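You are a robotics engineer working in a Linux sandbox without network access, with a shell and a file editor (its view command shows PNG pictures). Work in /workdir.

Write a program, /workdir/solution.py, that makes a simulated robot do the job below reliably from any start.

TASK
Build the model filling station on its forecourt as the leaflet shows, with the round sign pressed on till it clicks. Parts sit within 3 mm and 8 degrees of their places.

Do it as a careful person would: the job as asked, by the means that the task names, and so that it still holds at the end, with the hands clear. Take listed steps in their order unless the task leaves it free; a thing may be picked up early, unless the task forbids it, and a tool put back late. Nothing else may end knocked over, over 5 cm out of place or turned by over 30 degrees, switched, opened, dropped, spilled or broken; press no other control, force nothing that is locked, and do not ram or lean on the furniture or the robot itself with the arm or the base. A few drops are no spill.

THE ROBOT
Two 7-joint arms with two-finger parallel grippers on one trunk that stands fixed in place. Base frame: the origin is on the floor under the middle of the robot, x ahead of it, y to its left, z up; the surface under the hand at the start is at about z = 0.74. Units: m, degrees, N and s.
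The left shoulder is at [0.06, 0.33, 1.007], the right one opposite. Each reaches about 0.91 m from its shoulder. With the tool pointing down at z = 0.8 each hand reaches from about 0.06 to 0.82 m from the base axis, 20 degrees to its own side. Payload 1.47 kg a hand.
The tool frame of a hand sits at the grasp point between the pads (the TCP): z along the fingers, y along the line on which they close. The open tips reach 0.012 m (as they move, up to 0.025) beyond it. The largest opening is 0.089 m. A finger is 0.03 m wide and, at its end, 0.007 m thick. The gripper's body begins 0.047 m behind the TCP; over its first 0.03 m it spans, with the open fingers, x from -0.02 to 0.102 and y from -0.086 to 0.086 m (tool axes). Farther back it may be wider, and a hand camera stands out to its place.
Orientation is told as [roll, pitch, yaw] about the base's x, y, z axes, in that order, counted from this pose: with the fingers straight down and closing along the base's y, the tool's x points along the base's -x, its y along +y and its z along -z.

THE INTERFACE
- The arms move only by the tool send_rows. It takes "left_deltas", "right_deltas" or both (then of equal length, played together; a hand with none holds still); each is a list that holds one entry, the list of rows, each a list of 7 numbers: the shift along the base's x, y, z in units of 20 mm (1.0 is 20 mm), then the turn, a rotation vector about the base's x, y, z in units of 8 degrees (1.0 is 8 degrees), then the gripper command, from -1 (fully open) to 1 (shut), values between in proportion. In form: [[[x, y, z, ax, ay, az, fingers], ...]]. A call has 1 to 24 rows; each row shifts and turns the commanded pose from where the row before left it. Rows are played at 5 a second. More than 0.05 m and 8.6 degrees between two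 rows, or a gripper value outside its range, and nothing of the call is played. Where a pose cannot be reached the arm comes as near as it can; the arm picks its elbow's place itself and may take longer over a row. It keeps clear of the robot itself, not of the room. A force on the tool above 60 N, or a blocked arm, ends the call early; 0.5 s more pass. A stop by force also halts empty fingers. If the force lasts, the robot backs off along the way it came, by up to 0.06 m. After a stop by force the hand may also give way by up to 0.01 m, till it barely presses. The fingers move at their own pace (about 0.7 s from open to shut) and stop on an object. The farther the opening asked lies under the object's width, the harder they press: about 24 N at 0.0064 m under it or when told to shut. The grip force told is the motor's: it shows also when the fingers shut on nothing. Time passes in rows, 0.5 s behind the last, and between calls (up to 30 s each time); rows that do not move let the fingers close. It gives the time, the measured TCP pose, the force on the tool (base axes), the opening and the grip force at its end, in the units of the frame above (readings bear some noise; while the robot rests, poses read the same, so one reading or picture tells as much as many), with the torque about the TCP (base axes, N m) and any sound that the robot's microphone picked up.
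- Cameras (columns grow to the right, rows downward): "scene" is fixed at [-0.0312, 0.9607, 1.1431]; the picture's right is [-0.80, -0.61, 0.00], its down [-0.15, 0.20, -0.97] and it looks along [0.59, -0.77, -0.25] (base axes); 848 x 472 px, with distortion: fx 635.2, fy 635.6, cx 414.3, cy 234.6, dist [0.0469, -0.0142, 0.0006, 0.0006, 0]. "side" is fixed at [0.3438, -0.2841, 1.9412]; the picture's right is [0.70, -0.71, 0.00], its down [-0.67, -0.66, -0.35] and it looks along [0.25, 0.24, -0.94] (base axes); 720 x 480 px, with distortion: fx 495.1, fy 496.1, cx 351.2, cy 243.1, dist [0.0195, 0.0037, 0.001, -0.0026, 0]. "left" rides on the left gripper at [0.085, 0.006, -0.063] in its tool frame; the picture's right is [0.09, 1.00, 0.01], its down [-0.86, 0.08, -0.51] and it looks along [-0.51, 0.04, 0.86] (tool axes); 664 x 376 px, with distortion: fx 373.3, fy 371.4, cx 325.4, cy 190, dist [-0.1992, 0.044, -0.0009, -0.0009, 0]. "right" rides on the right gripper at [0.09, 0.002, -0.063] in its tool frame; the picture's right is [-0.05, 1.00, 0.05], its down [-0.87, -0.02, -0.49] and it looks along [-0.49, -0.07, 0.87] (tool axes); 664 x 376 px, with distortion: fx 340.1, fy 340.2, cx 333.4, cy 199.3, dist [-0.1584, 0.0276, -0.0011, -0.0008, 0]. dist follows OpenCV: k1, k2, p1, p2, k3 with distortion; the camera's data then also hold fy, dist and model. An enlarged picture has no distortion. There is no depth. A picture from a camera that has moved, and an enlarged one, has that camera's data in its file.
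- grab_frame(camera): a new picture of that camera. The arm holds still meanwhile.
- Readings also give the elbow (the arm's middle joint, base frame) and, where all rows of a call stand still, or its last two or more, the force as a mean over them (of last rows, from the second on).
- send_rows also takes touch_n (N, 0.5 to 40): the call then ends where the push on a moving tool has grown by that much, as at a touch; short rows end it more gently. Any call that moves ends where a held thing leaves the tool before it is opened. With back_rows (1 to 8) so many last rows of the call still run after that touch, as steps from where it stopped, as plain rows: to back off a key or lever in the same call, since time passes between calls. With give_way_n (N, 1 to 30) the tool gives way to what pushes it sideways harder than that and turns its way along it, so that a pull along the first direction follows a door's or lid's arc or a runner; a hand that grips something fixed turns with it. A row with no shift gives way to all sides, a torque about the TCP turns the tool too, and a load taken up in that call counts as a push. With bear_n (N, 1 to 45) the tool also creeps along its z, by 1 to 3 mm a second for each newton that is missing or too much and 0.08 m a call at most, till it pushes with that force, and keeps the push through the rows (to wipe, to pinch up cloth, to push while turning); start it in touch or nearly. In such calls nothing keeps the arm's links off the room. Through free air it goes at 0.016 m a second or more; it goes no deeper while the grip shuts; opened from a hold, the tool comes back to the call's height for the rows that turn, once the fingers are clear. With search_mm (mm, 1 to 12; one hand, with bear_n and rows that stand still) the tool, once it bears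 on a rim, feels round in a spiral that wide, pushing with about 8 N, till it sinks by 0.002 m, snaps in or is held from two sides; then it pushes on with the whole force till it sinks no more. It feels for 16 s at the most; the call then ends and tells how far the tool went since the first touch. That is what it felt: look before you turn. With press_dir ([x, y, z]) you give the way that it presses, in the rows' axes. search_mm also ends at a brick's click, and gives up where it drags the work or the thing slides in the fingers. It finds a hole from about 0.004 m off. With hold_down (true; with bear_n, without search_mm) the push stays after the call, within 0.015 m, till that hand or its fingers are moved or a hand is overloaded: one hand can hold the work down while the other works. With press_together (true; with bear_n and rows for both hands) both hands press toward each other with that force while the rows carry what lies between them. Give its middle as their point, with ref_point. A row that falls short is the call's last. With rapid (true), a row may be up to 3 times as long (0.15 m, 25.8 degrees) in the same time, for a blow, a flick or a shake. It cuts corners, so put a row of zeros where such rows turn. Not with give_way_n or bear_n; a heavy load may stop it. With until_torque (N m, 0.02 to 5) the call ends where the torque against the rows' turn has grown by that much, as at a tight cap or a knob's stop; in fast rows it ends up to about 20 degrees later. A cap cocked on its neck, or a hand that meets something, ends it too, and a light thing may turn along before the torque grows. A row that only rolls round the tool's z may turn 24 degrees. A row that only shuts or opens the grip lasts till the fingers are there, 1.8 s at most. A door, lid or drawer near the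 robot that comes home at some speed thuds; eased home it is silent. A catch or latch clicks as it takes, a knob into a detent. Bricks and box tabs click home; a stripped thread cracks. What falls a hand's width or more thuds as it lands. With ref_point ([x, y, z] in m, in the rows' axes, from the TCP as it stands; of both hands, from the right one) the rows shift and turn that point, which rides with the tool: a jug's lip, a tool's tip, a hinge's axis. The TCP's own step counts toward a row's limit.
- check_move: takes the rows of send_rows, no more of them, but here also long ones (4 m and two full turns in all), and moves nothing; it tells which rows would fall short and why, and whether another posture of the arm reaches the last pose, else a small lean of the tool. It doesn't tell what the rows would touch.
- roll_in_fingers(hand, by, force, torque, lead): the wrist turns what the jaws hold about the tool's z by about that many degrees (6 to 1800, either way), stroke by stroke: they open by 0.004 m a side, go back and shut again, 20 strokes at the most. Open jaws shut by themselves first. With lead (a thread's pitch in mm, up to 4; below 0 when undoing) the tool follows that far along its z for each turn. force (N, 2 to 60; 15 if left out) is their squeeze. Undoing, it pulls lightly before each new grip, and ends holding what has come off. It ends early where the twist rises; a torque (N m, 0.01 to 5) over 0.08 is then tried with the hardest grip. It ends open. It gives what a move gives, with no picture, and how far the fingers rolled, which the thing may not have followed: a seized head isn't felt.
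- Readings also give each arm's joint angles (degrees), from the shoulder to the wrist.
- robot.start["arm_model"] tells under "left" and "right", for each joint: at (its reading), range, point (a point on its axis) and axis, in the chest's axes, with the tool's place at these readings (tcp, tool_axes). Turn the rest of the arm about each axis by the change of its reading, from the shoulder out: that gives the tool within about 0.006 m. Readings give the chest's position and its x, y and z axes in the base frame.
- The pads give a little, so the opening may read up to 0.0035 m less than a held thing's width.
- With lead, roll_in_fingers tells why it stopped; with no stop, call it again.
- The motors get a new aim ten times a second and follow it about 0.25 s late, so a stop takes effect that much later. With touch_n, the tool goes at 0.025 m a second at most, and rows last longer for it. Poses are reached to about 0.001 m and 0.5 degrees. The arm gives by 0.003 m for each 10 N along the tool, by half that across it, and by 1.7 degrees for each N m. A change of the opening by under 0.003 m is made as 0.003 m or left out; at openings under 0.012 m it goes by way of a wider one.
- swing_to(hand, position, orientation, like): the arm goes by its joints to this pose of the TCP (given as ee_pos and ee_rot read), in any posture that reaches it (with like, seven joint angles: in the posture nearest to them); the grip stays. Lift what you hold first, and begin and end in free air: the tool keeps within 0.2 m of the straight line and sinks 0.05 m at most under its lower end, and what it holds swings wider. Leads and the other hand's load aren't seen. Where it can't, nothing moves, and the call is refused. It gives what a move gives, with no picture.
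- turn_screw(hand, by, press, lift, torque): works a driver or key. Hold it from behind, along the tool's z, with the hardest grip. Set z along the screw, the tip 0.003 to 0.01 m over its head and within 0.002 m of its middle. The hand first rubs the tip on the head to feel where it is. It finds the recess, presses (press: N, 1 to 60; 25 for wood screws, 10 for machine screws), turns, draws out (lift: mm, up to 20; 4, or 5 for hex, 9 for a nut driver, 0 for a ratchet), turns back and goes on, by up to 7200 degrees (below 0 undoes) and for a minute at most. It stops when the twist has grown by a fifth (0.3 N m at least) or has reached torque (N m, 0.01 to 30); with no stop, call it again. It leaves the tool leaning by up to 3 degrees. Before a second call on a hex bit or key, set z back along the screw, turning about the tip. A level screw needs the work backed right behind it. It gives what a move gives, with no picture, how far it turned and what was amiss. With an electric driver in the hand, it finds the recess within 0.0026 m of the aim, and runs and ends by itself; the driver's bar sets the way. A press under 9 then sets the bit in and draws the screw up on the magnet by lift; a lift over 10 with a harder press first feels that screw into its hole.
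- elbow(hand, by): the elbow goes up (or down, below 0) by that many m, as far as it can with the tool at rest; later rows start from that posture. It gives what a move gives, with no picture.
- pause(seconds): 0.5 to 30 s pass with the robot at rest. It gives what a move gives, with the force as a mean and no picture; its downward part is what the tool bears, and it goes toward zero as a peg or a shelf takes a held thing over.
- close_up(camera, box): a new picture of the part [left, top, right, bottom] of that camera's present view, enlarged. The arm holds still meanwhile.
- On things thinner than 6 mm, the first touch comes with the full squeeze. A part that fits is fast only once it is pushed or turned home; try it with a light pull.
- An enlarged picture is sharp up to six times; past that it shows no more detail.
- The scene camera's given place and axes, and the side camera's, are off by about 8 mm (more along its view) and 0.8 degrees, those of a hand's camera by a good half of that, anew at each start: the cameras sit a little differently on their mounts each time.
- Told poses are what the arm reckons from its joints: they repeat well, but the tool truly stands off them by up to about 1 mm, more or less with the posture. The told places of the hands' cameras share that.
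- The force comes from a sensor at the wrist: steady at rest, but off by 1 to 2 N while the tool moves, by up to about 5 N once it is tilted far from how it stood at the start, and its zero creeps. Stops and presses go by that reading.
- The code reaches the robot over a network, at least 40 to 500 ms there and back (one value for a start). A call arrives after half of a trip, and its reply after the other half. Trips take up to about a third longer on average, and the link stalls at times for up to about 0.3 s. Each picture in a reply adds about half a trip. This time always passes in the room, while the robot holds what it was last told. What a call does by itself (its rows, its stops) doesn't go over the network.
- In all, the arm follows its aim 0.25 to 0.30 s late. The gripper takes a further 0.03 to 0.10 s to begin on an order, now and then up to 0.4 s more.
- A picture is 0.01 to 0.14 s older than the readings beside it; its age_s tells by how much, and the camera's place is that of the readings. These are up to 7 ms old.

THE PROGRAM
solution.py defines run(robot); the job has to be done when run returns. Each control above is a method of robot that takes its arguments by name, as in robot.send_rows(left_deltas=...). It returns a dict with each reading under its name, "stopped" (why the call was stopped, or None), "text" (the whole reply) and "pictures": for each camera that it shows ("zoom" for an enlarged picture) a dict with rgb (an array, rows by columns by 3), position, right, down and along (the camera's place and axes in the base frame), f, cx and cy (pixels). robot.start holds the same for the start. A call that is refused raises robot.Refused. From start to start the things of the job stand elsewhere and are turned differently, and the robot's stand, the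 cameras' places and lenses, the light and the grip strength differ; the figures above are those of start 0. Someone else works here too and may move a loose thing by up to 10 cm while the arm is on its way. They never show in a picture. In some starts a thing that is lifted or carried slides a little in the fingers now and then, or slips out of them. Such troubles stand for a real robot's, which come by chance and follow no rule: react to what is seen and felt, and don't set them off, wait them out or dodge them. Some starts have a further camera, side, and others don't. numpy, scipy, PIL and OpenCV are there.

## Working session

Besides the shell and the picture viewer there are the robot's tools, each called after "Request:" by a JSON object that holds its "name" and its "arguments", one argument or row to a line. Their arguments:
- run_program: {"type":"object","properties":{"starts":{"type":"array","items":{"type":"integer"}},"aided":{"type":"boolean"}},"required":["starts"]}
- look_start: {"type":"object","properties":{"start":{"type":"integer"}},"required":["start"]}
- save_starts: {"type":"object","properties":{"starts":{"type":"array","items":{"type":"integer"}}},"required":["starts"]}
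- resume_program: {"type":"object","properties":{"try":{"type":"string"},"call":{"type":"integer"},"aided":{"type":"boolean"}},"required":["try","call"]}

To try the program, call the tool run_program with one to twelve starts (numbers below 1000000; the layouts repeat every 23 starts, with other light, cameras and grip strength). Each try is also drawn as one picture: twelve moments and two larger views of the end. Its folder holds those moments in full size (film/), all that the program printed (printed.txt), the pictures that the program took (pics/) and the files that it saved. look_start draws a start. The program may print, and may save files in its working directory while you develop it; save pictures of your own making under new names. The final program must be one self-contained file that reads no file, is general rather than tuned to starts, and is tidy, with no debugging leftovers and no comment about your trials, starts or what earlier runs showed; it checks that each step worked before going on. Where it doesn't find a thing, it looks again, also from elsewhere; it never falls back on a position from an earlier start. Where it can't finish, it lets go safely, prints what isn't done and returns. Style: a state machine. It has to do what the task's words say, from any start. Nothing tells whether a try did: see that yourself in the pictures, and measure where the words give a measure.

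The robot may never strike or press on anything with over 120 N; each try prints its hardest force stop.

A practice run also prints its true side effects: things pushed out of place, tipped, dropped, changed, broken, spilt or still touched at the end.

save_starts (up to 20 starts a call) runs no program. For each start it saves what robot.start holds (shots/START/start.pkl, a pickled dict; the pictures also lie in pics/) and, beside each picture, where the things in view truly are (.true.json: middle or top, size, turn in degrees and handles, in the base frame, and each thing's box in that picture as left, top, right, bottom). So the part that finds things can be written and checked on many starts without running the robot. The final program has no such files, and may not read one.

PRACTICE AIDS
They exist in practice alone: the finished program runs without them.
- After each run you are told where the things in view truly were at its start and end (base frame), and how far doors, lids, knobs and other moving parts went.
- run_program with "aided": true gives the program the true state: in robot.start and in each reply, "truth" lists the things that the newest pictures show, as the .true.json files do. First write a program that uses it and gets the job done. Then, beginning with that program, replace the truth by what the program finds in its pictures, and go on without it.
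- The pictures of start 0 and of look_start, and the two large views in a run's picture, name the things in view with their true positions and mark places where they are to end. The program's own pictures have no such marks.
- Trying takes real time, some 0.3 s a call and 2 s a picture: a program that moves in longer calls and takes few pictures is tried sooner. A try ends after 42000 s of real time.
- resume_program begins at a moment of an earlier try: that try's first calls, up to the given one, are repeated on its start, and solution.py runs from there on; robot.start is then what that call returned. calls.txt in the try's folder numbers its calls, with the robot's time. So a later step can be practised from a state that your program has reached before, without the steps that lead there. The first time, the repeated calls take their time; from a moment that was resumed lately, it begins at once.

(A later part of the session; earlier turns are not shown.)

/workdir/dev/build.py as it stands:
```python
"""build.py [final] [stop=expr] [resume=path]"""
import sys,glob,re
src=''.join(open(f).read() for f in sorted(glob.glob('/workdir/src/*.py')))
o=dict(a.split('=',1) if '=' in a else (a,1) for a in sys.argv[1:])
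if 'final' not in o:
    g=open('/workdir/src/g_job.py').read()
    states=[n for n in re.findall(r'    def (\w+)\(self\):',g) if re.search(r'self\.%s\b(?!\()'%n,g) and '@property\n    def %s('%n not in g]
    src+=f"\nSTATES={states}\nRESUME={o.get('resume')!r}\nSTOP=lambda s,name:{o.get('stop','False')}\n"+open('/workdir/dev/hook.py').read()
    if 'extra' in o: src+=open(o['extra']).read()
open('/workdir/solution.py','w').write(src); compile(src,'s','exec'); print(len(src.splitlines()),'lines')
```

```bash
cd /workdir && python3 dev/build.py "stop=s.setbacks>12" && cat dev/hook.py | head -100
```

```text
2456 lines


# ============================ dev hooks
import pickle,time,traceback,os,sys
np.set_printoptions(suppress=True,linewidth=200)
LOG=open('log.txt','w'); SHOTS=[]; TRUTH={}; NOW=['',0,None]; T0=time.time()
def log(*a): print(*a,file=LOG,flush=True)
def r1(x,n=1): return np.round(x,n).tolist()
def pp(P): return f"{r1(origin(P))} {r1(Rotation.from_matrix(P[:3,:3]).as_euler('xyz',degrees=True))}"
class Spy:
    def __init__(s,r): s.r=r; s.start=r.start; s.Refused=r.Refused; s.t=0; s.truth(r.start)
    def truth(s,rep):
        new=[t for t in rep.get('truth') or [] if 'size' in t]
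        for t in new:
            same=[k for k in TRUTH if k[0]==t['name']]; cap=2 if t['name'] in('short shop wall','canopy column') else 1
            c=np.array(t['centre']); near=sorted(same,key=lambda k:norm(np.array(TRUTH[k]['centre'])-c))
            key=near[0] if near and (len(same)>=cap or norm(np.array(TRUTH[near[0]]['centre'])-c)<.011) else (t['name'],len(same))
            TRUTH[key]=t
    def __getattr__(s,n):
        def f(**k):
            try: rep=getattr(s.r,n)(**k)
            except s.Refused as e: log('   REFUSED',n,r1(k.get('like',0)),str(e)[:200]); raise
            NOW[1]+=1; s.t=rep.get('time_s',s.t); s.truth(rep); h='left' if 'left_deltas' in k or k.get('hand')=='left' else 'right'
            if n!='close_up':
                ex=[l for l in rep['text'].split('\n') if not l.startswith(('left_','right_','chest','time_s','stopped','truth','left joints','right joints')) and l.strip()]
                B=NOW[2]; off=''
                if B and B.plan and len(B.plan.arm.load) and B.plan.arm.side==h and NOW[0] not in('take','bring'):
                    B.plan.arm.read(rep); G=B.scene.goal(B.plan.step); off=f"off {r1(B.offset())} {r1(turn_of(inv(G)@B.carried))} F {r1(np.array(rep[h+'_force'])@G[:3,:3])}"
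                if NOW[0] in('press','drag'): off=f"off {r1(np.array(rep[h+'_ee_pos'])*1000)} F {rep[h+'_force']}"
                if n=='swing_to': off=f"dj {np.abs(np.array(rep[h+'_joint angles'])-k['like']).max():.0f} dp {1000*norm(np.array(rep[h+'_ee_pos'])-k['position']):.1f}"
                log(f"   #{NOW[1]} t{s.t} {n} {h[0]}",len(k.get(h+'_deltas',[[]])[0]),{a:b for a,b in k.items() if a.endswith('_n')} or '',off or f"F {rep[h+'_force']}",'w',round(rep[h+'_grip_width']*1000,1),(rep['stopped'] or '')[:110],str(ex)[:200] if ex else '')
            return rep
        return f
_vi=View.__init__
def vi(s,p,arm,depth):
    _vi(s,p,arm,depth); s.n=len(SHOTS); B=NOW[2]
    SHOTS.append(dict(p,rgb=cv2.imencode('.jpg',p['rgb'],[cv2.IMWRITE_JPEG_QUALITY,95,cv2.IMWRITE_JPEG_SAMPLING_FACTOR,cv2.IMWRITE_JPEG_SAMPLING_FACTOR_444])[1],side=arm.side,tool=arm.tool,width=arm.width,joints=arm.joints,tag=NOW[0],depth=depth,correction=arm.correction,offset=arm.offset,gains=arm.gains,call=NOW[1],truth=list(TRUTH.values())))
    log(f'   picture {s.n} {arm.side}')
View.__init__=vi
_loc=locate
def locate(shape,guess,views,slack,others,pivot=None):
    s,P=_loc(shape,guess,views,slack,others,pivot)
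    if NOW[0] in('approach','aim','check','inspect','press') or sys._getframe(1).f_code.co_name in('examine','relocate'):
        d=pose(carry(guess,shape.middle)[0]) if pivot is None else pivot; d=inv(d)@P@inv(guess)@d
        log(f'   locate {shape.name} {[v.n for v in views]} {s:.2f} {pp(d)}'); CALLS.append((NOW[0],shape.name,[st.shape.name for st in NOW[2].scene.built],guess,[(v.n,v.told) for v in views],slack,others,pivot,s,P))
    return s,P
_rec=reconcile
def reconcile(items,views):
    R=_rec(items,views); log('   reconcile',*[pp(inv(i[4])@P@inv(i[1])@i[4]) for i,P in zip(items,R)]); return R
CALLS=[]
_rev=Scene.review
def rev(s,views,wanted=()):
    old=list(s.loose); t0=time.time(); _rev(s,views,wanted)
    log(f'   review {time.time()-t0:.0f}s missing',[m.name for m in s.missing()],*[f'\n     {t.shape.name} {t.score:.2f} {pp(t.place)}' for t in s.loose if t not in old])
Scene.review=rev
def wrap(name):
    f=getattr(Builder,name)
    def g(s):
        NOW[0]=name; NOW[2]=s; log(f'== {name} call {NOW[1]} real {time.time()-T0:.0f}')
        if name in('choose','approach','bring','aim','press','inspect','recover','survey','drag'):
            rs=[a.robot for a in s.arms]; pl=s.planner; rb=s.robot; s.robot=None; s.planner=None
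            for a in s.arms: a.robot=None
            os.makedirs('st',exist_ok=True); dump((name,s,STEPS),f'st/{NOW[1]}.pkl')
            for a in s.arms: a.robot=rb
            s.robot=rb; s.planner=pl
        if STOP(s,name): return None
        try: nxt=f(s)
        except Exception as e:
            log('!!',repr(e))
            if not isinstance(e,(Trouble,s.robot.Refused)): log(traceback.format_exc()); print('BUG',traceback.format_exc()[-200:]); return None
            raise
        if name=='choose' and nxt==s.approach:
            p=s.plan; tl=lambda P:round(angle_between((P@p.grasp)[:3,2],-Z))
            log(f"   PLAN {p.step.shape.name} {p.arm.side} w{p.width} tilt {tl(p.thing.place)}/{tl(s.scene.goal(p.step))} {pp(p.grasp)} {'' if p.step in STEPS else 'STAGE'}")
        if name in('calibrate','survey'): log('   offsets',r1(s.arms[0].offset)); log('   cal',[pp(a.correction) for a in s.arms],pp(s.scene.station.place),'leaflet',pp(inv(s.scene.station.place)@s.scene.leaflet.place))
        return nxt
    g.__name__=name; setattr(Builder,name,g)
class Pk(pickle.Pickler):
    def persistent_id(s,o): return o.__name__ if isinstance(o,type) and o.__name__ in('Builder','Arm','Scene','Thing','Shape','Step','Plan') else None
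def flat(o,memo):
    if id(o) in memo: return memo[id(o)]
    n=type(o).__name__
    if n=='Step' and o in STEPS: return ('@step',STEPS.index(o))
    if n=='Shape': return ('@shape',o.name)
    if n in('Builder','Arm','Scene','Thing','Step','Plan'):
        r=memo[id(o)]={'@':n}; r.update({k:flat(v,memo) for k,v in vars(o).items() if k not in('optics','overview','close_views','unfold','first_views')})
        if n=='Arm': r['optics']={**o.optics,'rgb':np.zeros(o.optics['rgb'].shape[:2]+(0,))}
        return r
    if isinstance(o,list): return [flat(x,memo) for x in o]
    if isinstance(o,dict): return {'@':'dict','items':[(flat(k,memo),flat(v,memo)) for k,v in o.items()]}
    return o
def dump(x,f): pickle.dump((x[0],flat(x[1],{})),open(f,'wb'))
def unflat(o,memo):
    if isinstance(o,tuple) and len(o)==2 and isinstance(o[0],str) and o[0][0]=='@':
        return STEPS[o[1]] if o[0]=='@step' else {**{s.shape.name:s.shape for s in STEPS},'forecourt':forecourt(),'leaflet':leaflet()}[o[1]]
    if isinstance(o,list): return [unflat(x,memo) for x in o]
    if isinstance(o,dict) and '@' in o:
        if id(o) in memo: return memo[id(o)]
        if o['@']=='dict': return {unflat(k,memo):unflat(v,memo) for k,v in o['items']}
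        c=globals()[o['@']]; r=memo[id(o)]=c.__new__(c); r.__dict__.update({k:unflat(v,memo) for k,v in o.items() if k!='@'}); return r
```

Request:
{"name": "run_program", "arguments": {
  "starts": [1059,2412,2413,2414,2415],
  "aided": true
}}

```text
start 1059: the program ran to its end; ended at 1707 s after 850 calls; force stops 0; side effects: none; picture: runs/064_start1059/film.png
truly, at the start (base frame, m): shop front middle [0.776, 0.312, 0.795], turned -82.0 degrees; long shop wall middle [0.672, 0.297, 0.795], turned -82.0 degrees; short shop wall middle [0.74, 0.332, 0.795], turned 178.0 degrees; short shop wall middle [0.701, 0.269, 0.795], turned -178.0 degrees; shop roof middle [0.495, 0.005, 0.761], turned 82.0 degrees; red fuel pump middle [0.734, -0.154, 0.787], turned 33.0 degrees; green fuel pump middle [0.747, -0.217, 0.787], turned -78.0 degrees; canopy column middle [0.844, -0.185, 0.808], turned -101.0 degrees; canopy column middle [0.842, -0.212, 0.808], turned -82.0 degrees; station canopy middle [0.588, -0.219, 0.763], turned 125.0 degrees; sign pole middle [0.833, -0.252, 0.807], turned -97.0 degrees; model taxi middle [0.545, 0.316, 0.774], turned -3.0 degrees; round sign middle [0.725, -0.269, 0.764], turned -92.0 degrees; plaster forecourt middle [0.661, 0.03, 0.767], turned -82.0 degrees
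truly, at the end (base frame, m): shop front middle [0.708, -0.046, 0.801], turned -82.0 degrees; long shop wall middle [0.752, -0.04, 0.801], turned -82.0 degrees; short shop wall middle [0.723, 0.007, 0.801], turned 99.0 degrees; short shop wall middle [0.738, -0.094, 0.801], turned 99.0 degrees; shop roof middle [0.73, -0.044, 0.845], turned 98.0 degrees; red fuel pump middle [0.64, 0.087, 0.799], turned 98.0 degrees; green fuel pump middle [0.646, 0.048, 0.799], turned 98.0 degrees; canopy column middle [0.652, 0.008, 0.814], turned 8.0 degrees; canopy column middle [0.635, 0.127, 0.814], turned -82.0 degrees; station canopy middle [0.643, 0.068, 0.865], turned 98.0 degrees; sign pole middle [0.617, -0.096, 0.811], turned 98.0 degrees; model taxi middle [0.59, 0.06, 0.788], turned -82.0 degrees; round sign middle [0.617, -0.096, 0.882], turned 95.0 degrees
The filling station is built.
goals shop fr 708,-47,801; long wa 751,-40,801; short w 722,7,801; short w 737,-94,801; roof 730,-44,844; red pum 640,87,799; green p 646,47,799; column 634,127,813; column 651,8,813; canopy 643,67,865; pole 616,-96,811; taxi 589,59,789; sign 616,-96,881; F [660.5, 29.3, 773.1]
robot 1707 s real 2249 s calls 849 pics 170 MB 713

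start 2412: the program ran to its end; ended at 2631 s after 1150 calls; force stops 0; side effects: none; picture: runs/064_start2412/film.png
truly, at the start (base frame, m): shop front middle [0.632, 0.482, 0.779], turned 99.0 degrees; long shop wall middle [0.736, 0.498, 0.779], turned 99.0 degrees; short shop wall middle [0.662, 0.531, 0.779], turned -172.0 degrees; short shop wall middle [0.673, 0.452, 0.779], turned -166.0 degrees; shop roof middle [0.542, 0.471, 0.751], turned 95.0 degrees; red fuel pump middle [0.692, -0.019, 0.771], turned 117.0 degrees; green fuel pump middle [0.688, 0.018, 0.771], turned 118.0 degrees; canopy column middle [0.778, 0.031, 0.792], turned 10.0 degrees; canopy column middle [0.811, -0.004, 0.792], turned 107.0 degrees; station canopy middle [0.555, -0.142, 0.747], turned -132.0 degrees; sign pole middle [0.809, -0.052, 0.791], turned -55.0 degrees; model taxi middle [0.447, 0.467, 0.754], turned 147.0 degrees; round sign middle [0.688, -0.08, 0.748], turned -156.0 degrees; plaster forecourt middle [0.623, 0.215, 0.751], turned -81.0 degrees; blue project board middle [0.652, 0.22, 0.743], turned -81.0 degrees
truly, at the end (base frame, m): shop front middle [0.67, 0.139, 0.785], turned -81.0 degrees; long shop wall middle [0.714, 0.146, 0.785], turned -81.0 degrees; short shop wall middle [0.685, 0.193, 0.785], turned 99.0 degrees; short shop wall middle [0.701, 0.093, 0.785], turned -81.0 degrees; shop roof middle [0.693, 0.143, 0.829], turned 99.0 degrees; red fuel pump middle [0.601, 0.272, 0.783], turned -81.0 degrees; green fuel pump middle [0.607, 0.233, 0.783], turned -81.0 degrees; canopy column middle [0.595, 0.312, 0.798], turned -81.0 degrees; canopy column middle [0.614, 0.193, 0.798], turned 99.0 degrees; station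 canopy middle [0.604, 0.252, 0.849], turned -81.0 degrees; sign pole middle [0.579, 0.089, 0.795], turned 98.0 degrees; model taxi middle [0.447, 0.467, 0.754], turned 147.0 degrees; round sign middle [0.579, 0.089, 0.866], turned 97.0 degrees
bring: stopped in row 5 (left hand): the force on the tool changed by as much as was asked; the commanded pose now lies on the row's line, as far along as the tool got
drag: there is no way to get at the taxi
choose: the taxi is not to be seen
choose: the taxi is not to be seen
choose: the taxi is not to be seen
choose: the taxi is not to be seen
choose: the taxi is not to be seen
choose: the taxi is not to be seen
choose: the taxi is not to be seen
choose: the taxi is not to be seen
choose: the taxi is not to be seen
drag: there is no way to get at the taxi
Not done: taxi
goals shop fr 670,139,785; long wa 714,145,785; short w 684,192,785; short w 700,92,785; roof 692,142,829; red pum 601,271,783; green p 607,232,783; column 595,311,798; column 613,192,798; canopy 604,252,849; pole 579,88,795; taxi 551,243,773; sign 579,88,865; F [622.1, 214.0, 757.4]
robot 2631 s real 5896 s calls 1150 pics 324 MB 835

start 2413: the program ran to its end; ended at 1101 s after 628 calls; force stops 0; side effects: none; picture: runs/064_start2413/film.png
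truly, at the start (base frame, m): shop front middle [0.665, 0.418, 0.791], turned 93.0 degrees; long shop wall middle [0.77, 0.425, 0.791], turned 94.0 degrees; short shop wall middle [0.692, 0.456, 0.791], turned -170.0 degrees; short shop wall middle [0.698, 0.395, 0.791], turned -168.0 degrees; shop roof middle [0.454, 0.421, 0.758], turned 68.0 degrees; red fuel pump middle [0.695, -0.099, 0.782], turned -37.0 degrees; green fuel pump middle [0.709, -0.057, 0.782], turned -130.0 degrees; canopy column middle [0.793, -0.046, 0.803], turned -175.0 degrees; canopy column middle [0.797, -0.101, 0.803], turned -178.0 degrees; station canopy middle [0.601, -0.102, 0.759], turned -135.0 degrees; sign pole middle [0.816, -0.157, 0.803], turned 79.0 degrees; model taxi middle [0.454, 0.109, 0.763], turned 13.0 degrees; round sign middle [0.747, -0.121, 0.759], turned 166.0 degrees; plaster forecourt middle [0.634, 0.153, 0.763], turned -86.0 degrees; blue project board middle [0.663, 0.155, 0.755], turned -86.0 degrees
truly, at the end (base frame, m): shop front middle [0.675, 0.073, 0.797], turned -86.0 degrees; long shop wall middle [0.719, 0.076, 0.797], turned -86.0 degrees; short shop wall middle [0.701, 0.024, 0.797], turned 95.0 degrees; short shop wall middle [0.694, 0.126, 0.797], turned 94.0 degrees; shop roof middle [0.698, 0.075, 0.84], turned 94.0 degrees; red fuel pump middle [0.617, 0.212, 0.794], turned -86.0 degrees; green fuel pump middle [0.62, 0.172, 0.794], turned -86.0 degrees; canopy column middle [0.623, 0.132, 0.809], turned -86.0 degrees; canopy column middle [0.615, 0.252, 0.809], turned 94.0 degrees; station canopy middle [0.619, 0.191, 0.861], turned -86.0 degrees; sign pole middle [0.58, 0.031, 0.807], turned 94.0 degrees; model taxi middle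 [0.565, 0.188, 0.783], turned -86.0 degrees; round sign middle [0.58, 0.031, 0.877], turned 94.0 degrees
The filling station is built.
goals shop fr 676,74,797; long wa 720,77,797; short w 694,126,797; short w 701,25,797; roof 698,76,840; red pum 618,212,795; green p 620,172,795; column 615,252,809; column 623,132,809; canopy 619,192,861; pole 581,31,807; taxi 565,188,785; sign 581,31,877; F [633.9, 153.2, 769.2]
robot 1100 s real 1552 s calls 627 pics 140 MB 736

start 2414: the program ran to its end; ended at 1726 s after 832 calls; force stops 0; side effects: none; picture: runs/064_start2414/film.png
truly, at the start (base frame, m): shop front middle [0.57, -0.34, 0.776], turned -97.0 degrees; long shop wall middle [0.466, -0.327, 0.776], turned -97.0 degrees; short shop wall middle [0.535, -0.361, 0.776], turned -25.0 degrees; short shop wall middle [0.523, -0.294, 0.776], turned -7.0 degrees; shop roof middle [0.689, -0.432, 0.748], turned 52.0 degrees; red fuel pump middle [0.645, 0.152, 0.768], turned -135.0 degrees; green fuel pump middle [0.652, 0.199, 0.768], turned -91.0 degrees; canopy column middle [0.537, 0.14, 0.789], turned -97.0 degrees; canopy column middle [0.56, 0.175, 0.789], turned -173.0 degrees; station canopy middle [0.782, 0.22, 0.744], turned 24.0 degrees; sign pole middle [0.533, 0.237, 0.788], turned 90.0 degrees; model taxi middle [0.802, -0.446, 0.747], turned 87.0 degrees; round sign middle [0.619, 0.263, 0.744], turned 165.0 degrees; model filling station leaflet middle [0.417, 0.312, 0.863], turned 82.0 degrees; club t-shirt middle [0.355, -0.082, 0.767], its own corners (two of the hem, then the upper outer ends) [[0.371, -0.002, 0.732], [0.379, -0.084, 0.732], [0.256, -0.088, 0.734], [0.429, -0.032, 0.735]], the middle of its top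 edge [0.292, -0.168, 0.732], 17% lying open; blue project board middle [0.624, -0.083, 0.74], turned 82.0 degrees
truly, at the end (base frame, m): shop front middle [0.629, 0.0, 0.782], turned 83.0 degrees; long shop wall middle [0.585, 0.005, 0.782], turned -97.0 degrees; short shop wall middle [0.613, 0.053, 0.782], turned -97.0 degrees; short shop wall middle [0.599, -0.049, 0.782], turned 83.0 degrees; shop roof middle [0.606, 0.003, 0.826], turned 83.0 degrees; red fuel pump middle [0.658, -0.148, 0.78], turned 83.0 degrees; green fuel pump middle [0.663, -0.108, 0.78], turned -97.0 degrees; canopy column middle [0.653, -0.188, 0.795], turned 83.0 degrees; canopy column middle [0.668, -0.068, 0.795], turned -97.0 degrees; station canopy middle [0.661, -0.129, 0.846], turned -98.0 degrees; sign pole middle [0.731, 0.022, 0.792], turned -98.0 degrees; model taxi middle [0.715, -0.136, 0.769], turned 82.0 degrees; round sign middle [0.731, 0.022, 0.863], turned 82.0 degrees; model filling station leaflet middle [0.417, 0.312, 0.863], turned 82.0 degrees
take: the sign is not between the fingers
The filling station is built.
goals shop fr 629,-1,783; long wa 585,4,783; short w 601,-49,783; short w 614,52,783; roof 607,2,826; red pum 658,-148,780; green p 664,-109,780; column 653,-188,795; column 669,-69,795; canopy 661,-128,847; pole 731,22,792; taxi 714,-135,771; sign 731,22,863; F [654.2, -87.2, 754.7]
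robot 1726 s real 2237 s calls 832 pics 175 MB 735

start 2415: the program ran to its end; ended at 1208 s after 653 calls; force stops 0; side effects: none; picture: runs/064_start2415/film.png
truly, at the start (base frame, m): shop front middle [0.762, 0.267, 0.786], turned 94.0 degrees; long shop wall middle [0.657, 0.26, 0.786], turned -86.0 degrees; short shop wall middle [0.706, 0.304, 0.786], turned -176.0 degrees; short shop wall middle [0.726, 0.23, 0.786], turned -177.0 degrees; shop roof middle [0.545, 0.312, 0.757], turned 87.0 degrees; red fuel pump middle [0.668, -0.205, 0.777], turned 118.0 degrees; green fuel pump middle [0.674, -0.259, 0.777], turned -28.0 degrees; canopy column middle [0.785, -0.204, 0.798], turned 93.0 degrees; canopy column middle [0.781, -0.237, 0.798], turned 16.0 degrees; station canopy middle [0.605, -0.296, 0.754], turned 138.0 degrees; sign pole middle [0.81, -0.296, 0.798], turned 96.0 degrees; model taxi middle [0.406, 0.304, 0.756], turned -155.0 degrees; round sign middle [0.622, -0.224, 0.754], turned -103.0 degrees; plaster forecourt middle [0.626, -0.005, 0.758], turned -86.0 degrees; blue project board middle [0.656, -0.003, 0.75], turned -86.0 degrees; model filling station leaflet middle [0.938, -0.349, 0.872], turned -86.0 degrees
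truly, at the end (base frame, m): shop front middle [0.667, -0.085, 0.792], turned -86.0 degrees; long shop wall middle [0.712, -0.082, 0.792], turned 94.0 degrees; short shop wall middle [0.686, -0.032, 0.792], turned 94.0 degrees; short shop wall middle [0.694, -0.134, 0.792], turned -86.0 degrees; shop roof middle [0.69, -0.084, 0.835], turned 94.0 degrees; red fuel pump middle [0.609, 0.054, 0.789], turned -85.0 degrees; green fuel pump middle [0.612, 0.013, 0.789], turned -85.0 degrees; canopy column middle [0.615, -0.027, 0.804], turned -176.0 degrees; canopy column middle [0.606, 0.094, 0.804], turned 4.0 degrees; station canopy middle [0.611, 0.034, 0.856], turned 94.0 degrees; sign pole middle [0.572, -0.128, 0.802], turned 94.0 degrees; model taxi middle [0.557, 0.03, 0.778], turned -86.0 degrees; round sign middle [0.572, -0.128, 0.872], turned 94.0 degrees
The filling station is built.
goals shop fr 666,-85,791; long wa 710,-82,791; short w 685,-33,791; short w 692,-135,791; roof 688,-84,835; red pum 608,53,789; green p 611,13,789; column 605,93,804; column 614,-27,804; canopy 610,33,855; pole 571,-128,801; taxi 556,29,779; sign 571,-128,871; F [624.5, -6.3, 763.4]
robot 1208 s real 1631 s calls 653 pics 144 MB 720
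```

```bash
cd /workdir && export OMP_NUM_THREADS=1; python3 dev/build.py final; grep -n -i "taxi\|!!" runs/064_start2412/log.txt | head -70
```

```text
2329 lines
91:   review 224s missing ['taxi'] 
122:     taxi 0.28 [449.3, 465.7, 738.6] [-0.8, 6.5, 146.8]
265:!! Trouble("stopped in row 5 (left hand): the force on the tool changed by as much as was asked; the commanded pose now lies on the row's line, as far along as the tool got")
859:     taxi 0.42 [464.7, 444.4, 744.2] [-3.1, -11.0, -37.2]
939:     taxi 0.27 [448.9, 465.7, 738.0] [-0.5, 6.9, 147.2]
941:!! Trouble('there is no way to get at the taxi')
1000:   review 35s missing ['taxi']
1001:!! Trouble('the taxi is not to be seen')
1050:   review 20s missing ['taxi']
1051:   review 193s missing ['taxi']
1055:!! Trouble('the taxi is not to be seen')
1102:   review 22s missing ['taxi']
1103:   review 195s missing ['taxi']
1107:!! Trouble('the taxi is not to be seen')
1159:   review 20s missing ['taxi']
1160:   review 193s missing ['taxi']
1164:!! Trouble('the taxi is not to be seen')
1211:   review 22s missing ['taxi']
1212:   review 185s missing ['taxi']
1216:!! Trouble('the taxi is not to be seen')
1263:   review 22s missing ['taxi']
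1264:   review 240s missing ['taxi']
1268:!! Trouble('the taxi is not to be seen')
1312:   review 24s missing ['taxi']
1313:   review 198s missing ['taxi']
1317:!! Trouble('the taxi is not to be seen')
1367:     taxi 0.29 [449.0, 465.8, 738.5] [-1.4, 6.6, 147.5]
1369:     taxi 0.29 [449.0, 465.9, 738.5] [-1.4, 6.6, 147.5]
1383:     taxi 0.29 [611.3, 34.5, 899.8] [-76.1, -16.2, 52.4]
1384:   PLAN taxi left w42.2 tilt 97/60 [-55.0, 0.0, 35.4] [180.0, -60.0, 0.0] 
1392:   locate taxi [261] 0.02 [-0.0, 3.0, 0.6] [0.1, 0.0, -7.8]
1401:   review 79s missing ['taxi']
1402:!! Trouble('the taxi is not to be seen')
1450:   review 22s missing ['taxi']
1451:   review 168s missing ['taxi']
1455:!! Trouble('the taxi is not to be seen')
1505:     taxi 0.28 [449.1, 465.5, 738.3] [-0.4, 6.9, 147.3]
1507:     taxi 0.28 [449.1, 465.4, 738.3] [-0.4, 6.9, 147.3]
1520:     taxi 0.35 [492.2, 277.0, 812.5] [-102.0, -45.8, 163.8]
1521:   PLAN taxi left w42.2 tilt 91/10 [2.5, 0.0, 28.4] [180.0, 10.0, 0.0] STAGE
1528:   locate taxi [300] 0.01 [1.5, 0.0, -0.1] [-0.0, -0.1, -0.6]
1540:     taxi 0.27 [730.5, 173.1, 851.7] [-90.6, -18.0, 174.8]
1541:   PLAN taxi right w42.2 tilt 84/20 [58.4, 0.0, 32.5] [180.0, -20.0, 180.0] STAGE
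1549:   locate taxi [304] 0.02 [-1.5, 2.8, -0.2] [-0.0, 0.0, -1.0]
1562:     taxi 0.39 [459.9, 457.5, 739.3] [-0.9, -7.8, -34.1]
1564:!! Trouble('there is no way to get at the taxi')
1613:   review 196s missing ['taxi']
```

View /workdir/runs/064_start2412/film.png

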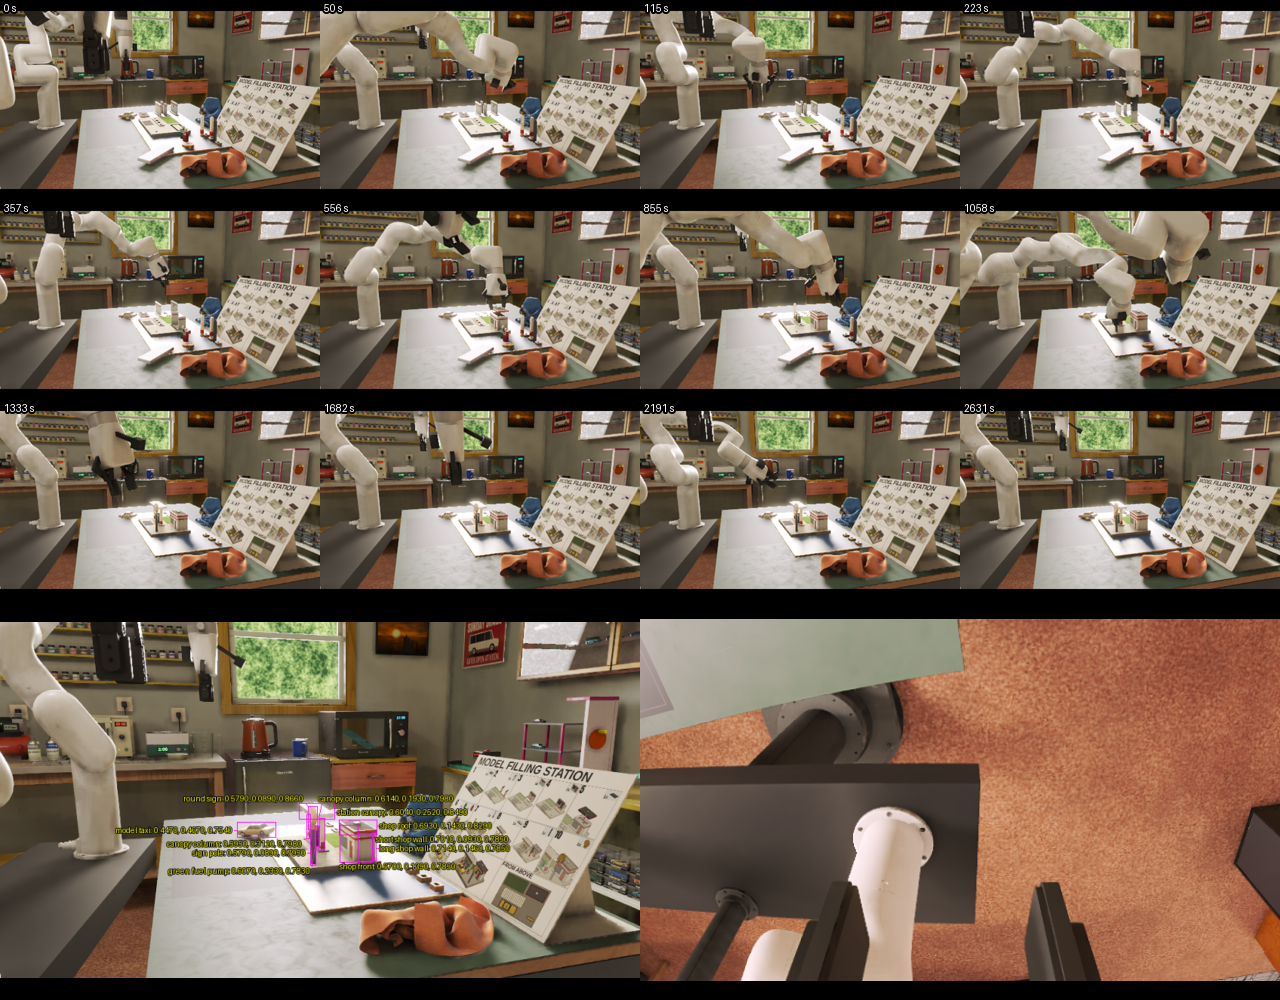

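```bash
cd /workdir && export OMP_NUM_THREADS=1; sed -n '85,125p;250,268p;848,942p' runs/064_start2412/log.txt | cut -c1-170; cat dev/simscene.py; cat dev/dg.py
```

```text
   picture 23 right
   #80 t136.9 swing_to r 0  dj 11 dp 0.4 w 88.7  
   picture 24 right
   #82 t139.2 swing_to r 0  dj 2 dp 0.9 w 88.7  
   #83 t140.9 swing_to r 0  dj 1 dp 0.8 w 88.7  
   picture 25 right
   review 224s missing ['taxi'] 
     sign 0.83 [698.0, -105.0, 748.7] [92.4, -0.7, -156.2] 
     pole 0.80 [808.6, -53.3, 740.2] [0.1, -0.0, 124.9] 
     canopy 0.73 [554.1, -142.7, 741.2] [-0.5, 0.4, 48.0] 
     red pump 0.70 [691.8, -19.4, 741.5] [0.1, -0.2, 116.9] 
     shop front 0.68 [632.6, 480.6, 741.4] [-0.1, -0.1, 98.6] 
     short wall 0.65 [673.7, 450.5, 741.2] [-0.1, 0.2, 103.4] 
     short wall 0.62 [662.3, 529.5, 741.4] [-0.1, 0.3, 98.0] 
     green pump 0.59 [688.0, 16.8, 741.4] [0.3, 0.2, 118.7] 
     long wall 0.58 [736.0, 497.0, 741.9] [-0.1, -0.2, 98.6] 
     roof 0.45 [542.4, 470.4, 741.2] [-0.3, 0.1, 95.4] 
     column 0.42 [777.9, 29.7, 742.0] [-0.3, 0.3, 10.4] 
     column 0.38 [810.7, -5.1, 741.6] [0.1, -0.2, 20.0]
   offsets [0.0, 0.2, -0.2]
   cal ['[-1.1, -2.3, 1.7] [-0.4, 0.4, -0.1]', '[3.1, -1.6, -1.7] [0.2, 0.0, 0.2]'] [622.5, 214.4, 757.2] [0.0, 0.0, -81.2] leaflet [363.9, 192.6, -24.0] [0.0, 0.0, -0.5]
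== choose call 84 real 461
   #85 t173.6 swing_to r 0  dj 7 dp 0.8 w 88.7  
   #86 t176.1 swing_to r 0  dj 1 dp 0.8 w 88.7  
   #87 t177.9 swing_to l 0  dj 4 dp 0.5 w 88.7  
   #88 t179.6 swing_to l 0  dj 1 dp 0.3 w 88.7  
   picture 26 left
   #90 t182.1 swing_to l 0  dj 1 dp 0.7 w 88.7  
   picture 27 left
   #92 t184.9 swing_to l 0  dj 1 dp 1.0 w 88.7  
   picture 28 left
   review 9s missing [] 
     shop front 0.78 [631.9, 480.5, 741.6] [0.1, 0.1, 98.8] 
     long wall 0.76 [736.0, 497.1, 741.6] [-0.5, 0.1, 98.6] 
     roof 0.68 [542.1, 470.5, 741.0] [-0.5, 0.8, 95.7] 
     short wall 0.63 [673.2, 450.7, 741.5] [-0.2, 0.2, 103.5] 
     short wall 0.48 [661.7, 529.9, 741.4] [-0.1, -0.1, 98.2] 
     taxi 0.28 [449.3, 465.7, 738.6] [-0.8, 6.5, 146.8]
   PLAN short wall left w8.0 tilt 0/0 [-0.0, 0.0, 78.8] [180.0, 0.0, 0.0] 
== approach call 93 real 502
   #94 t198.7 send_rows l 1  F [-0.5, 0.4, 0.5] w 18.0  
   #170 t360.2 swing_to l 0  dj 0 dp 0.9 w 18.9  
   #171 t363.0 swing_to l 0  dj 2 dp 0.7 w 18.9  
   picture 45 left
   locate long wall [45] 0.45 [1.0, -0.3, 0.1] [-0.1, 0.1, 0.0]
== take call 172 real 694
   #173 t364.4 send_rows l 1  F [-0.3, 0.2, 0.3] w 18.9  
   #174 t369.1 send_rows l 16 {'touch_n': 4} F [-0.4, 0.3, 0.4] w 18.9  
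   #175 t370.2 send_rows l 1  F [-0.5, 0.2, 0.4] w 8.0  
   #176 t373.0 send_rows l 6  F [-1.1, 0.0, 3.4] w 8.0  
== bring call 176 real 703
   #177 t376.4 send_rows l 8  F [-0.4, 0.2, -0.6] w 8.0  
   #178 t378.4 swing_to l 0  dj 0 dp 0.8 w 8.0  
   #179 t380.3 swing_to l 0  dj 0 dp 0.5 w 8.0  
   #180 t382.2 swing_to l 0  dj 2 dp 0.5 w 8.0  
   #181 t385.4 send_rows l 5 {'touch_n': 6} F [-0.5, 0.0, 0.3] w 8.0 stopped in row 5 (left hand): the force on the tool changed by as much as was asked; the commanded po
!! Trouble("stopped in row 5 (left hand): the force on the tool changed by as much as was asked; the commanded pose now lies on the row's line, as far along as the tool g
== recover call 181 real 722
   #182 t386.4 send_rows l 1  off [11.6, 11.9, 33.4] [-3.6, 0.5, -0.1] F [-0.1, -0.4, 0.2] w 8.0  
== retry call 182 real 723
   #533 t1077.8 swing_to l 0  dj 1 dp 0.4 w 18.0  
   #534 t1080.2 swing_to r 0  dj 3 dp 0.7 w 21.9  
   picture 116 right
   #536 t1082.9 swing_to r 0  dj 0 dp 0.5 w 21.9  
   #537 t1085.0 swing_to r 0  dj 0 dp 0.7 w 21.9  
   picture 117 right
   #539 t1087.8 swing_to r 0  dj 1 dp 0.6 w 21.9  
   #540 t1089.8 swing_to r 0  dj 1 dp 0.5 w 21.9  
   picture 118 right
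   review 5s missing [] 
     sign 0.89 [698.0, -104.7, 748.6] [92.8, 0.3, -156.1] 
     taxi 0.42 [464.7, 444.4, 744.2] [-3.1, -11.0, -37.2]
   PLAN sign right w44.0 tilt 1/92 [0.3, -20.4, 30.2] [84.0, -67.4, -173.5] 
== approach call 541 real 1584
   #542 t1098.0 send_rows r 1  F [0.4, 0.7, -0.8] w 54.1  
   #543 t1100.7 swing_to r 0  dj 0 dp 0.7 w 54.1  
   #544 t1103.3 swing_to r 0  dj 1 dp 1.3 w 54.1  
   #545 t1105.8 swing_to r 0  dj 2 dp 0.8 w 54.1  
   picture 119 right
   locate sign [119] 0.97 [0.5, -0.2, 0.0] [-0.0, -0.0, -0.1]
== take call 546 real 1595
   #547 t1107.3 send_rows r 1  F [-0.4, 0.4, -0.8] w 54.1  
   #548 t1111.0 send_rows r 15 {'touch_n': 4} F [0.0, 0.0, -0.5] w 54.1  
   #549 t1111.9 send_rows r 1  F [0.2, 0.5, -0.5] w 54.1  
   #550 t1112.9 send_rows r 1  F [-0.1, -0.1, -0.1] w 54.1  
   #551 t1113.8 send_rows r 1  F [0.3, 0.3, -0.4] w 54.1  
   #552 t1114.8 send_rows r 1  F [0.0, 0.2, -0.4] w 54.1  
   #553 t1116.4 send_rows r 1  F [-0.1, 0.1, -0.6] w 44.0  
   #554 t1119.1 send_rows r 6  F [0.0, 0.1, -1.2] w 44.0  
== bring call 554 real 1606
   #555 t1122.0 send_rows r 4  F [-0.4, 0.5, -0.4] w 44.0  
   #556 t1124.7 swing_to r 0  dj 0 dp 0.3 w 44.0  
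   #557 t1127.2 swing_to r 0  dj 1 dp 0.2 w 44.0  
   #558 t1130.0 swing_to r 0  dj 3 dp 1.2 w 44.0  
   #559 t1132.3 send_rows r 4 {'touch_n': 6} F [0.6, 0.7, -1.4] w 44.0  
== aim call 559 real 1619
   picture 120 right
   #561 t1135.4 swing_to l 0  dj 2 dp 1.4 w 18.0  
   #562 t1137.8 swing_to l 0  dj 1 dp 1.3 w 18.0  
   picture 121 left
   locate forecourt [120] 0.61 [-0.1, -0.3, 0.1] [0.0, 0.0, -0.2]
   locate forecourt [121] 0.60 [-0.7, -0.2, 0.8] [0.0, -0.0, -0.1]
   locate sign [120, 121] 0.48 [-0.3, 0.5, -0.0] [1.9, 1.3, 0.0]
   locate sign [120, 121] 0.40 [-0.8, 0.6, 0.3] [2.0, 2.0, -0.1]
   reconcile [-0.0, -0.0, 0.0] [0.0, -0.0, -0.0] [-0.0, 0.0, -0.1] [-0.4, -0.0, 0.1]
== lower call 563 real 1627
   #564 t1141.4 send_rows r 9 {'touch_n': 4} off [0.1, 0.4, 9.4] [0.0, -0.2, -0.1] F [-0.3, 0.0, -1.8] w 44.0  
   #565 t1142.3 send_rows r 1  off [0.3, -0.4, 8.9] [0.0, -0.2, -0.1] F [-0.4, 0.2, -1.9] w 44.0  
   #566 t1143.3 send_rows r 1  off [0.3, -0.4, 8.9] [0.0, -0.2, -0.1] F [-0.2, -0.2, -1.7] w 44.0  
   #567 t1144.2 send_rows r 1  off [-0.6, 0.9, 8.9] [0.0, -0.2, -0.1] F [-0.3, 0.9, -1.8] w 44.0  
   #568 t1145.1 send_rows r 1  off [-0.0, -0.4, 10.1] [0.0, -0.2, -0.1] F [-0.5, 0.7, -2.1] w 44.0  
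== seat call 568 real 1633
   #569 t1148.4 send_rows r 14 {'touch_n': 3.5} off [-0.0, 0.7, 1.3] [0.1, -0.2, -0.2] F [-0.1, 0.5, -0.5] w 44.0 stopped in row 13 (right hand): the force on the tool ch
== let_go call 569 real 1638
   #570 t1149.5 send_rows r 1  off [-0.3, -0.4, 1.3] [0.1, -0.2, -0.1] F [-0.3, 0.6, -1.5] w 53.6  
   #571 t1153.7 send_rows r 13  F [0.3, 0.2, -1.5] w 53.6  
== check call 571 real 1642
   picture 122 right
   picture 123 left
   locate forecourt [122] 0.62 [0.1, 0.2, -0.2] [-0.0, -0.0, -0.0]
   locate forecourt [123] 0.52 [-0.4, 0.5, -0.2] [-0.0, -0.0, 0.1]
   locate sign [122, 123] 0.60 [-0.5, -0.2, 1.5] [-0.2, 0.3, -1.1]
   locate sign [122, 123] 0.44 [0.6, -0.2, 0.9] [-0.1, -0.9, 0.4]
== choose call 573 real 1644
== press call 573 real 1644
   #574 t1158.0 swing_to r 0  dj 1 dp 1.0 w 53.6  
   #575 t1159.9 swing_to r 0  dj 1 dp 0.7 w 53.6  
   #576 t1162.7 swing_to r 0  dj 1 dp 0.3 w 53.6  
   #577 t1164.6 send_rows l 1  off [605.4, 46.9, 1051.2] F [0.0, -0.5, 0.3] w 0.0  
   #578 t1166.2 swing_to l 0  dj 0 dp 0.4 w 0.0  
   #579 t1168.6 send_rows l 4 {'touch_n': 6} off [578.9, 87.9, 925.7] F [-0.2, -0.7, 0.1] w 0.0  
   #580 t1171.0 send_rows l 13 {'touch_n': 3} off [579.6, 87.7, 918.3] F [-0.3, -0.6, 0.7] w 0.0 stopped in row 9 (left hand): the force on the tool changed by as much as
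   #581 t1173.4 send_rows l 8 {'bear_n': 6} off [579.3, 87.0, 918.1] F [-0.3, -0.7, 5.8] w 0.0  
   #582 t1175.7 send_rows l 8 {'bear_n': 10} off [580.2, 86.6, 918.0] F [-0.3, -0.6, 9.4] w 0.0  
   #583 t1178.0 send_rows l 8 {'bear_n': 14} off [579.7, 87.3, 917.7] F [-0.5, -0.6, 13.3] w 0.0  
   #584 t1180.4 send_rows l 8 {'bear_n': 18} off [580.3, 85.8, 917.6] F [-0.4, -0.7, 18.0] w 0.0  
   #585 t1182.7 send_rows l 8 {'bear_n': 23} off [580.2, 87.3, 916.6] F [-0.6, -0.8, 22.7] w 0.0  ['heard: snap']
   #586 t1185.1 send_rows l 8 {'bear_n': 15.666666666666668} off [577.6, 88.4, 916.6] F [-0.6, -0.7, 15.5] w 0.0  
   #587 t1187.4 send_rows l 8 {'bear_n': 8.333333333333334} off [577.8, 88.3, 916.8] F [-0.3, -0.7, 8.3] w 0.0  
   #588 t1189.7 send_rows l 8 {'bear_n': 1.0} off [577.8, 88.4, 917.2] F [-0.1, -0.5, 0.3] w 0.0  
   #589 t1191.9 send_rows l 7  off [577.4, 88.7, 941.9] F [-0.3, -0.5, -0.2] w 0.0  
== choose call 589 real 1697
   #590 t1193.8 swing_to l 0  dj 0 dp 1.1 w 0.0  
   #591 t1195.5 swing_to l 0  dj 0 dp 0.4 w 0.0  
   picture 124 left
   #593 t1197.8 swing_to l 0  dj 0 dp 0.5 w 0.0  
   picture 125 left
   #595 t1200.8 swing_to l 0  dj 1 dp 0.4 w 0.0  
   #596 t1202.9 swing_to l 0  dj 2 dp 0.5 w 0.0  
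   picture 126 left
   review 46s missing [] 
     taxi 0.27 [448.9, 465.7, 738.0] [-0.5, 6.9, 147.2]
== drag call 597 real 1824
!! Trouble('there is no way to get at the taxi')
== recover call 597 real 1827
"""truth scenes for offline planning"""
exec(open('/workdir/dev/off.py').read())
SH={s.shape.name:s.shape for s in STEPS}
def true_things(tr):
    out=[]
    for n,sh in SH.items():
        for t in tr:
            if t['name']!=TN[n]: continue
            R=spin(Z,t['yaw']+90*(n=='short wall'))@(spin(X,90) if t['tilt']>45 else BASE)
            out.append(Thing(sh,pose(np.array(t['centre'])*1000)@R@pose(-sh.middle)))
    return out
def truth_scene(s):
    st=pickle.load(open(f'/workdir/shots/{s}/start.pkl','rb')); rob=types.SimpleNamespace(start=st)
    arms=[Arm(rob,h) for h in('left','right')]; tr=things(s); nm={t['name']:t for t in tr}
    if 'plaster forecourt' in nm: f=nm['plaster forecourt']; F=pose(np.array(f['centre'])*1000+[0,0,6],Z*f['yaw'])
    else: return None,None
    sc=Scene.__new__(Scene); sc.station=Thing(forecourt(),F); sc.table=F@pose((0,30,-24)); sc.board=sc.table@box(350,160,(0,8))[None]; sc.leaflet=Thing(leaflet(),F@pose((366,188,-24)))
    sc.built=[]; sc.clutter=NO_BOXES; sc.loose=true_things(tr)
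    return sc,arms
"""dg.py run start [fromCall toCall] : compact story"""
import sys,re
r,s=sys.argv[1:3]; a,b=(int(x) for x in (sys.argv[3:5] or (0,99999)))
call=0; last={}; pics=[]; out=[]; part=''
for l in open(f'/workdir/runs/{int(r):03d}_start{s}/log.txt'):
    m=re.match(r'== (\w+) call (\d+)',l)
    if m: call=int(m[2]); st=m[1]
    mm=re.match(r'     ([a-z ]+) (\d\.\d\d \[.*)',l)
    if mm: last[mm[1]]=last.get(mm[1],[])[-1:]+[re.sub(r'(\d\d)\.\d\b|(?<=[\[ -]\d)\.\d\b',r'\1',mm[2].strip()).replace(', ',',')]
    if l.startswith('   picture'): pics.append(l.split()[1])
    if not a<=call<=b: continue
    if m and st in('missed','drag','set_down','inspect','find_station','press','straighten','give_up','survey'): print(f'{st}@{call}',end=' ')
    if 'PLAN' in l:
        part=re.match(r'   PLAN ([a-z ]+) (left|right)',l)[1]
        print(f'\n{call} p{pics[-1]}',re.sub(r'\.\d\b','',l.strip()[5:]).replace(', ',','),'<',last.get(part,[''])[-1 - (part in('short wall','column')):],end=' ')
    if l.startswith('!!'): print('!!'+l[12:60].strip(),end=' ')
    if 'DROP' in l: print('DROP',re.sub(r'\.\d\b','',l[l.index('['):l.index(']')+1]),end=' ')
print()
```

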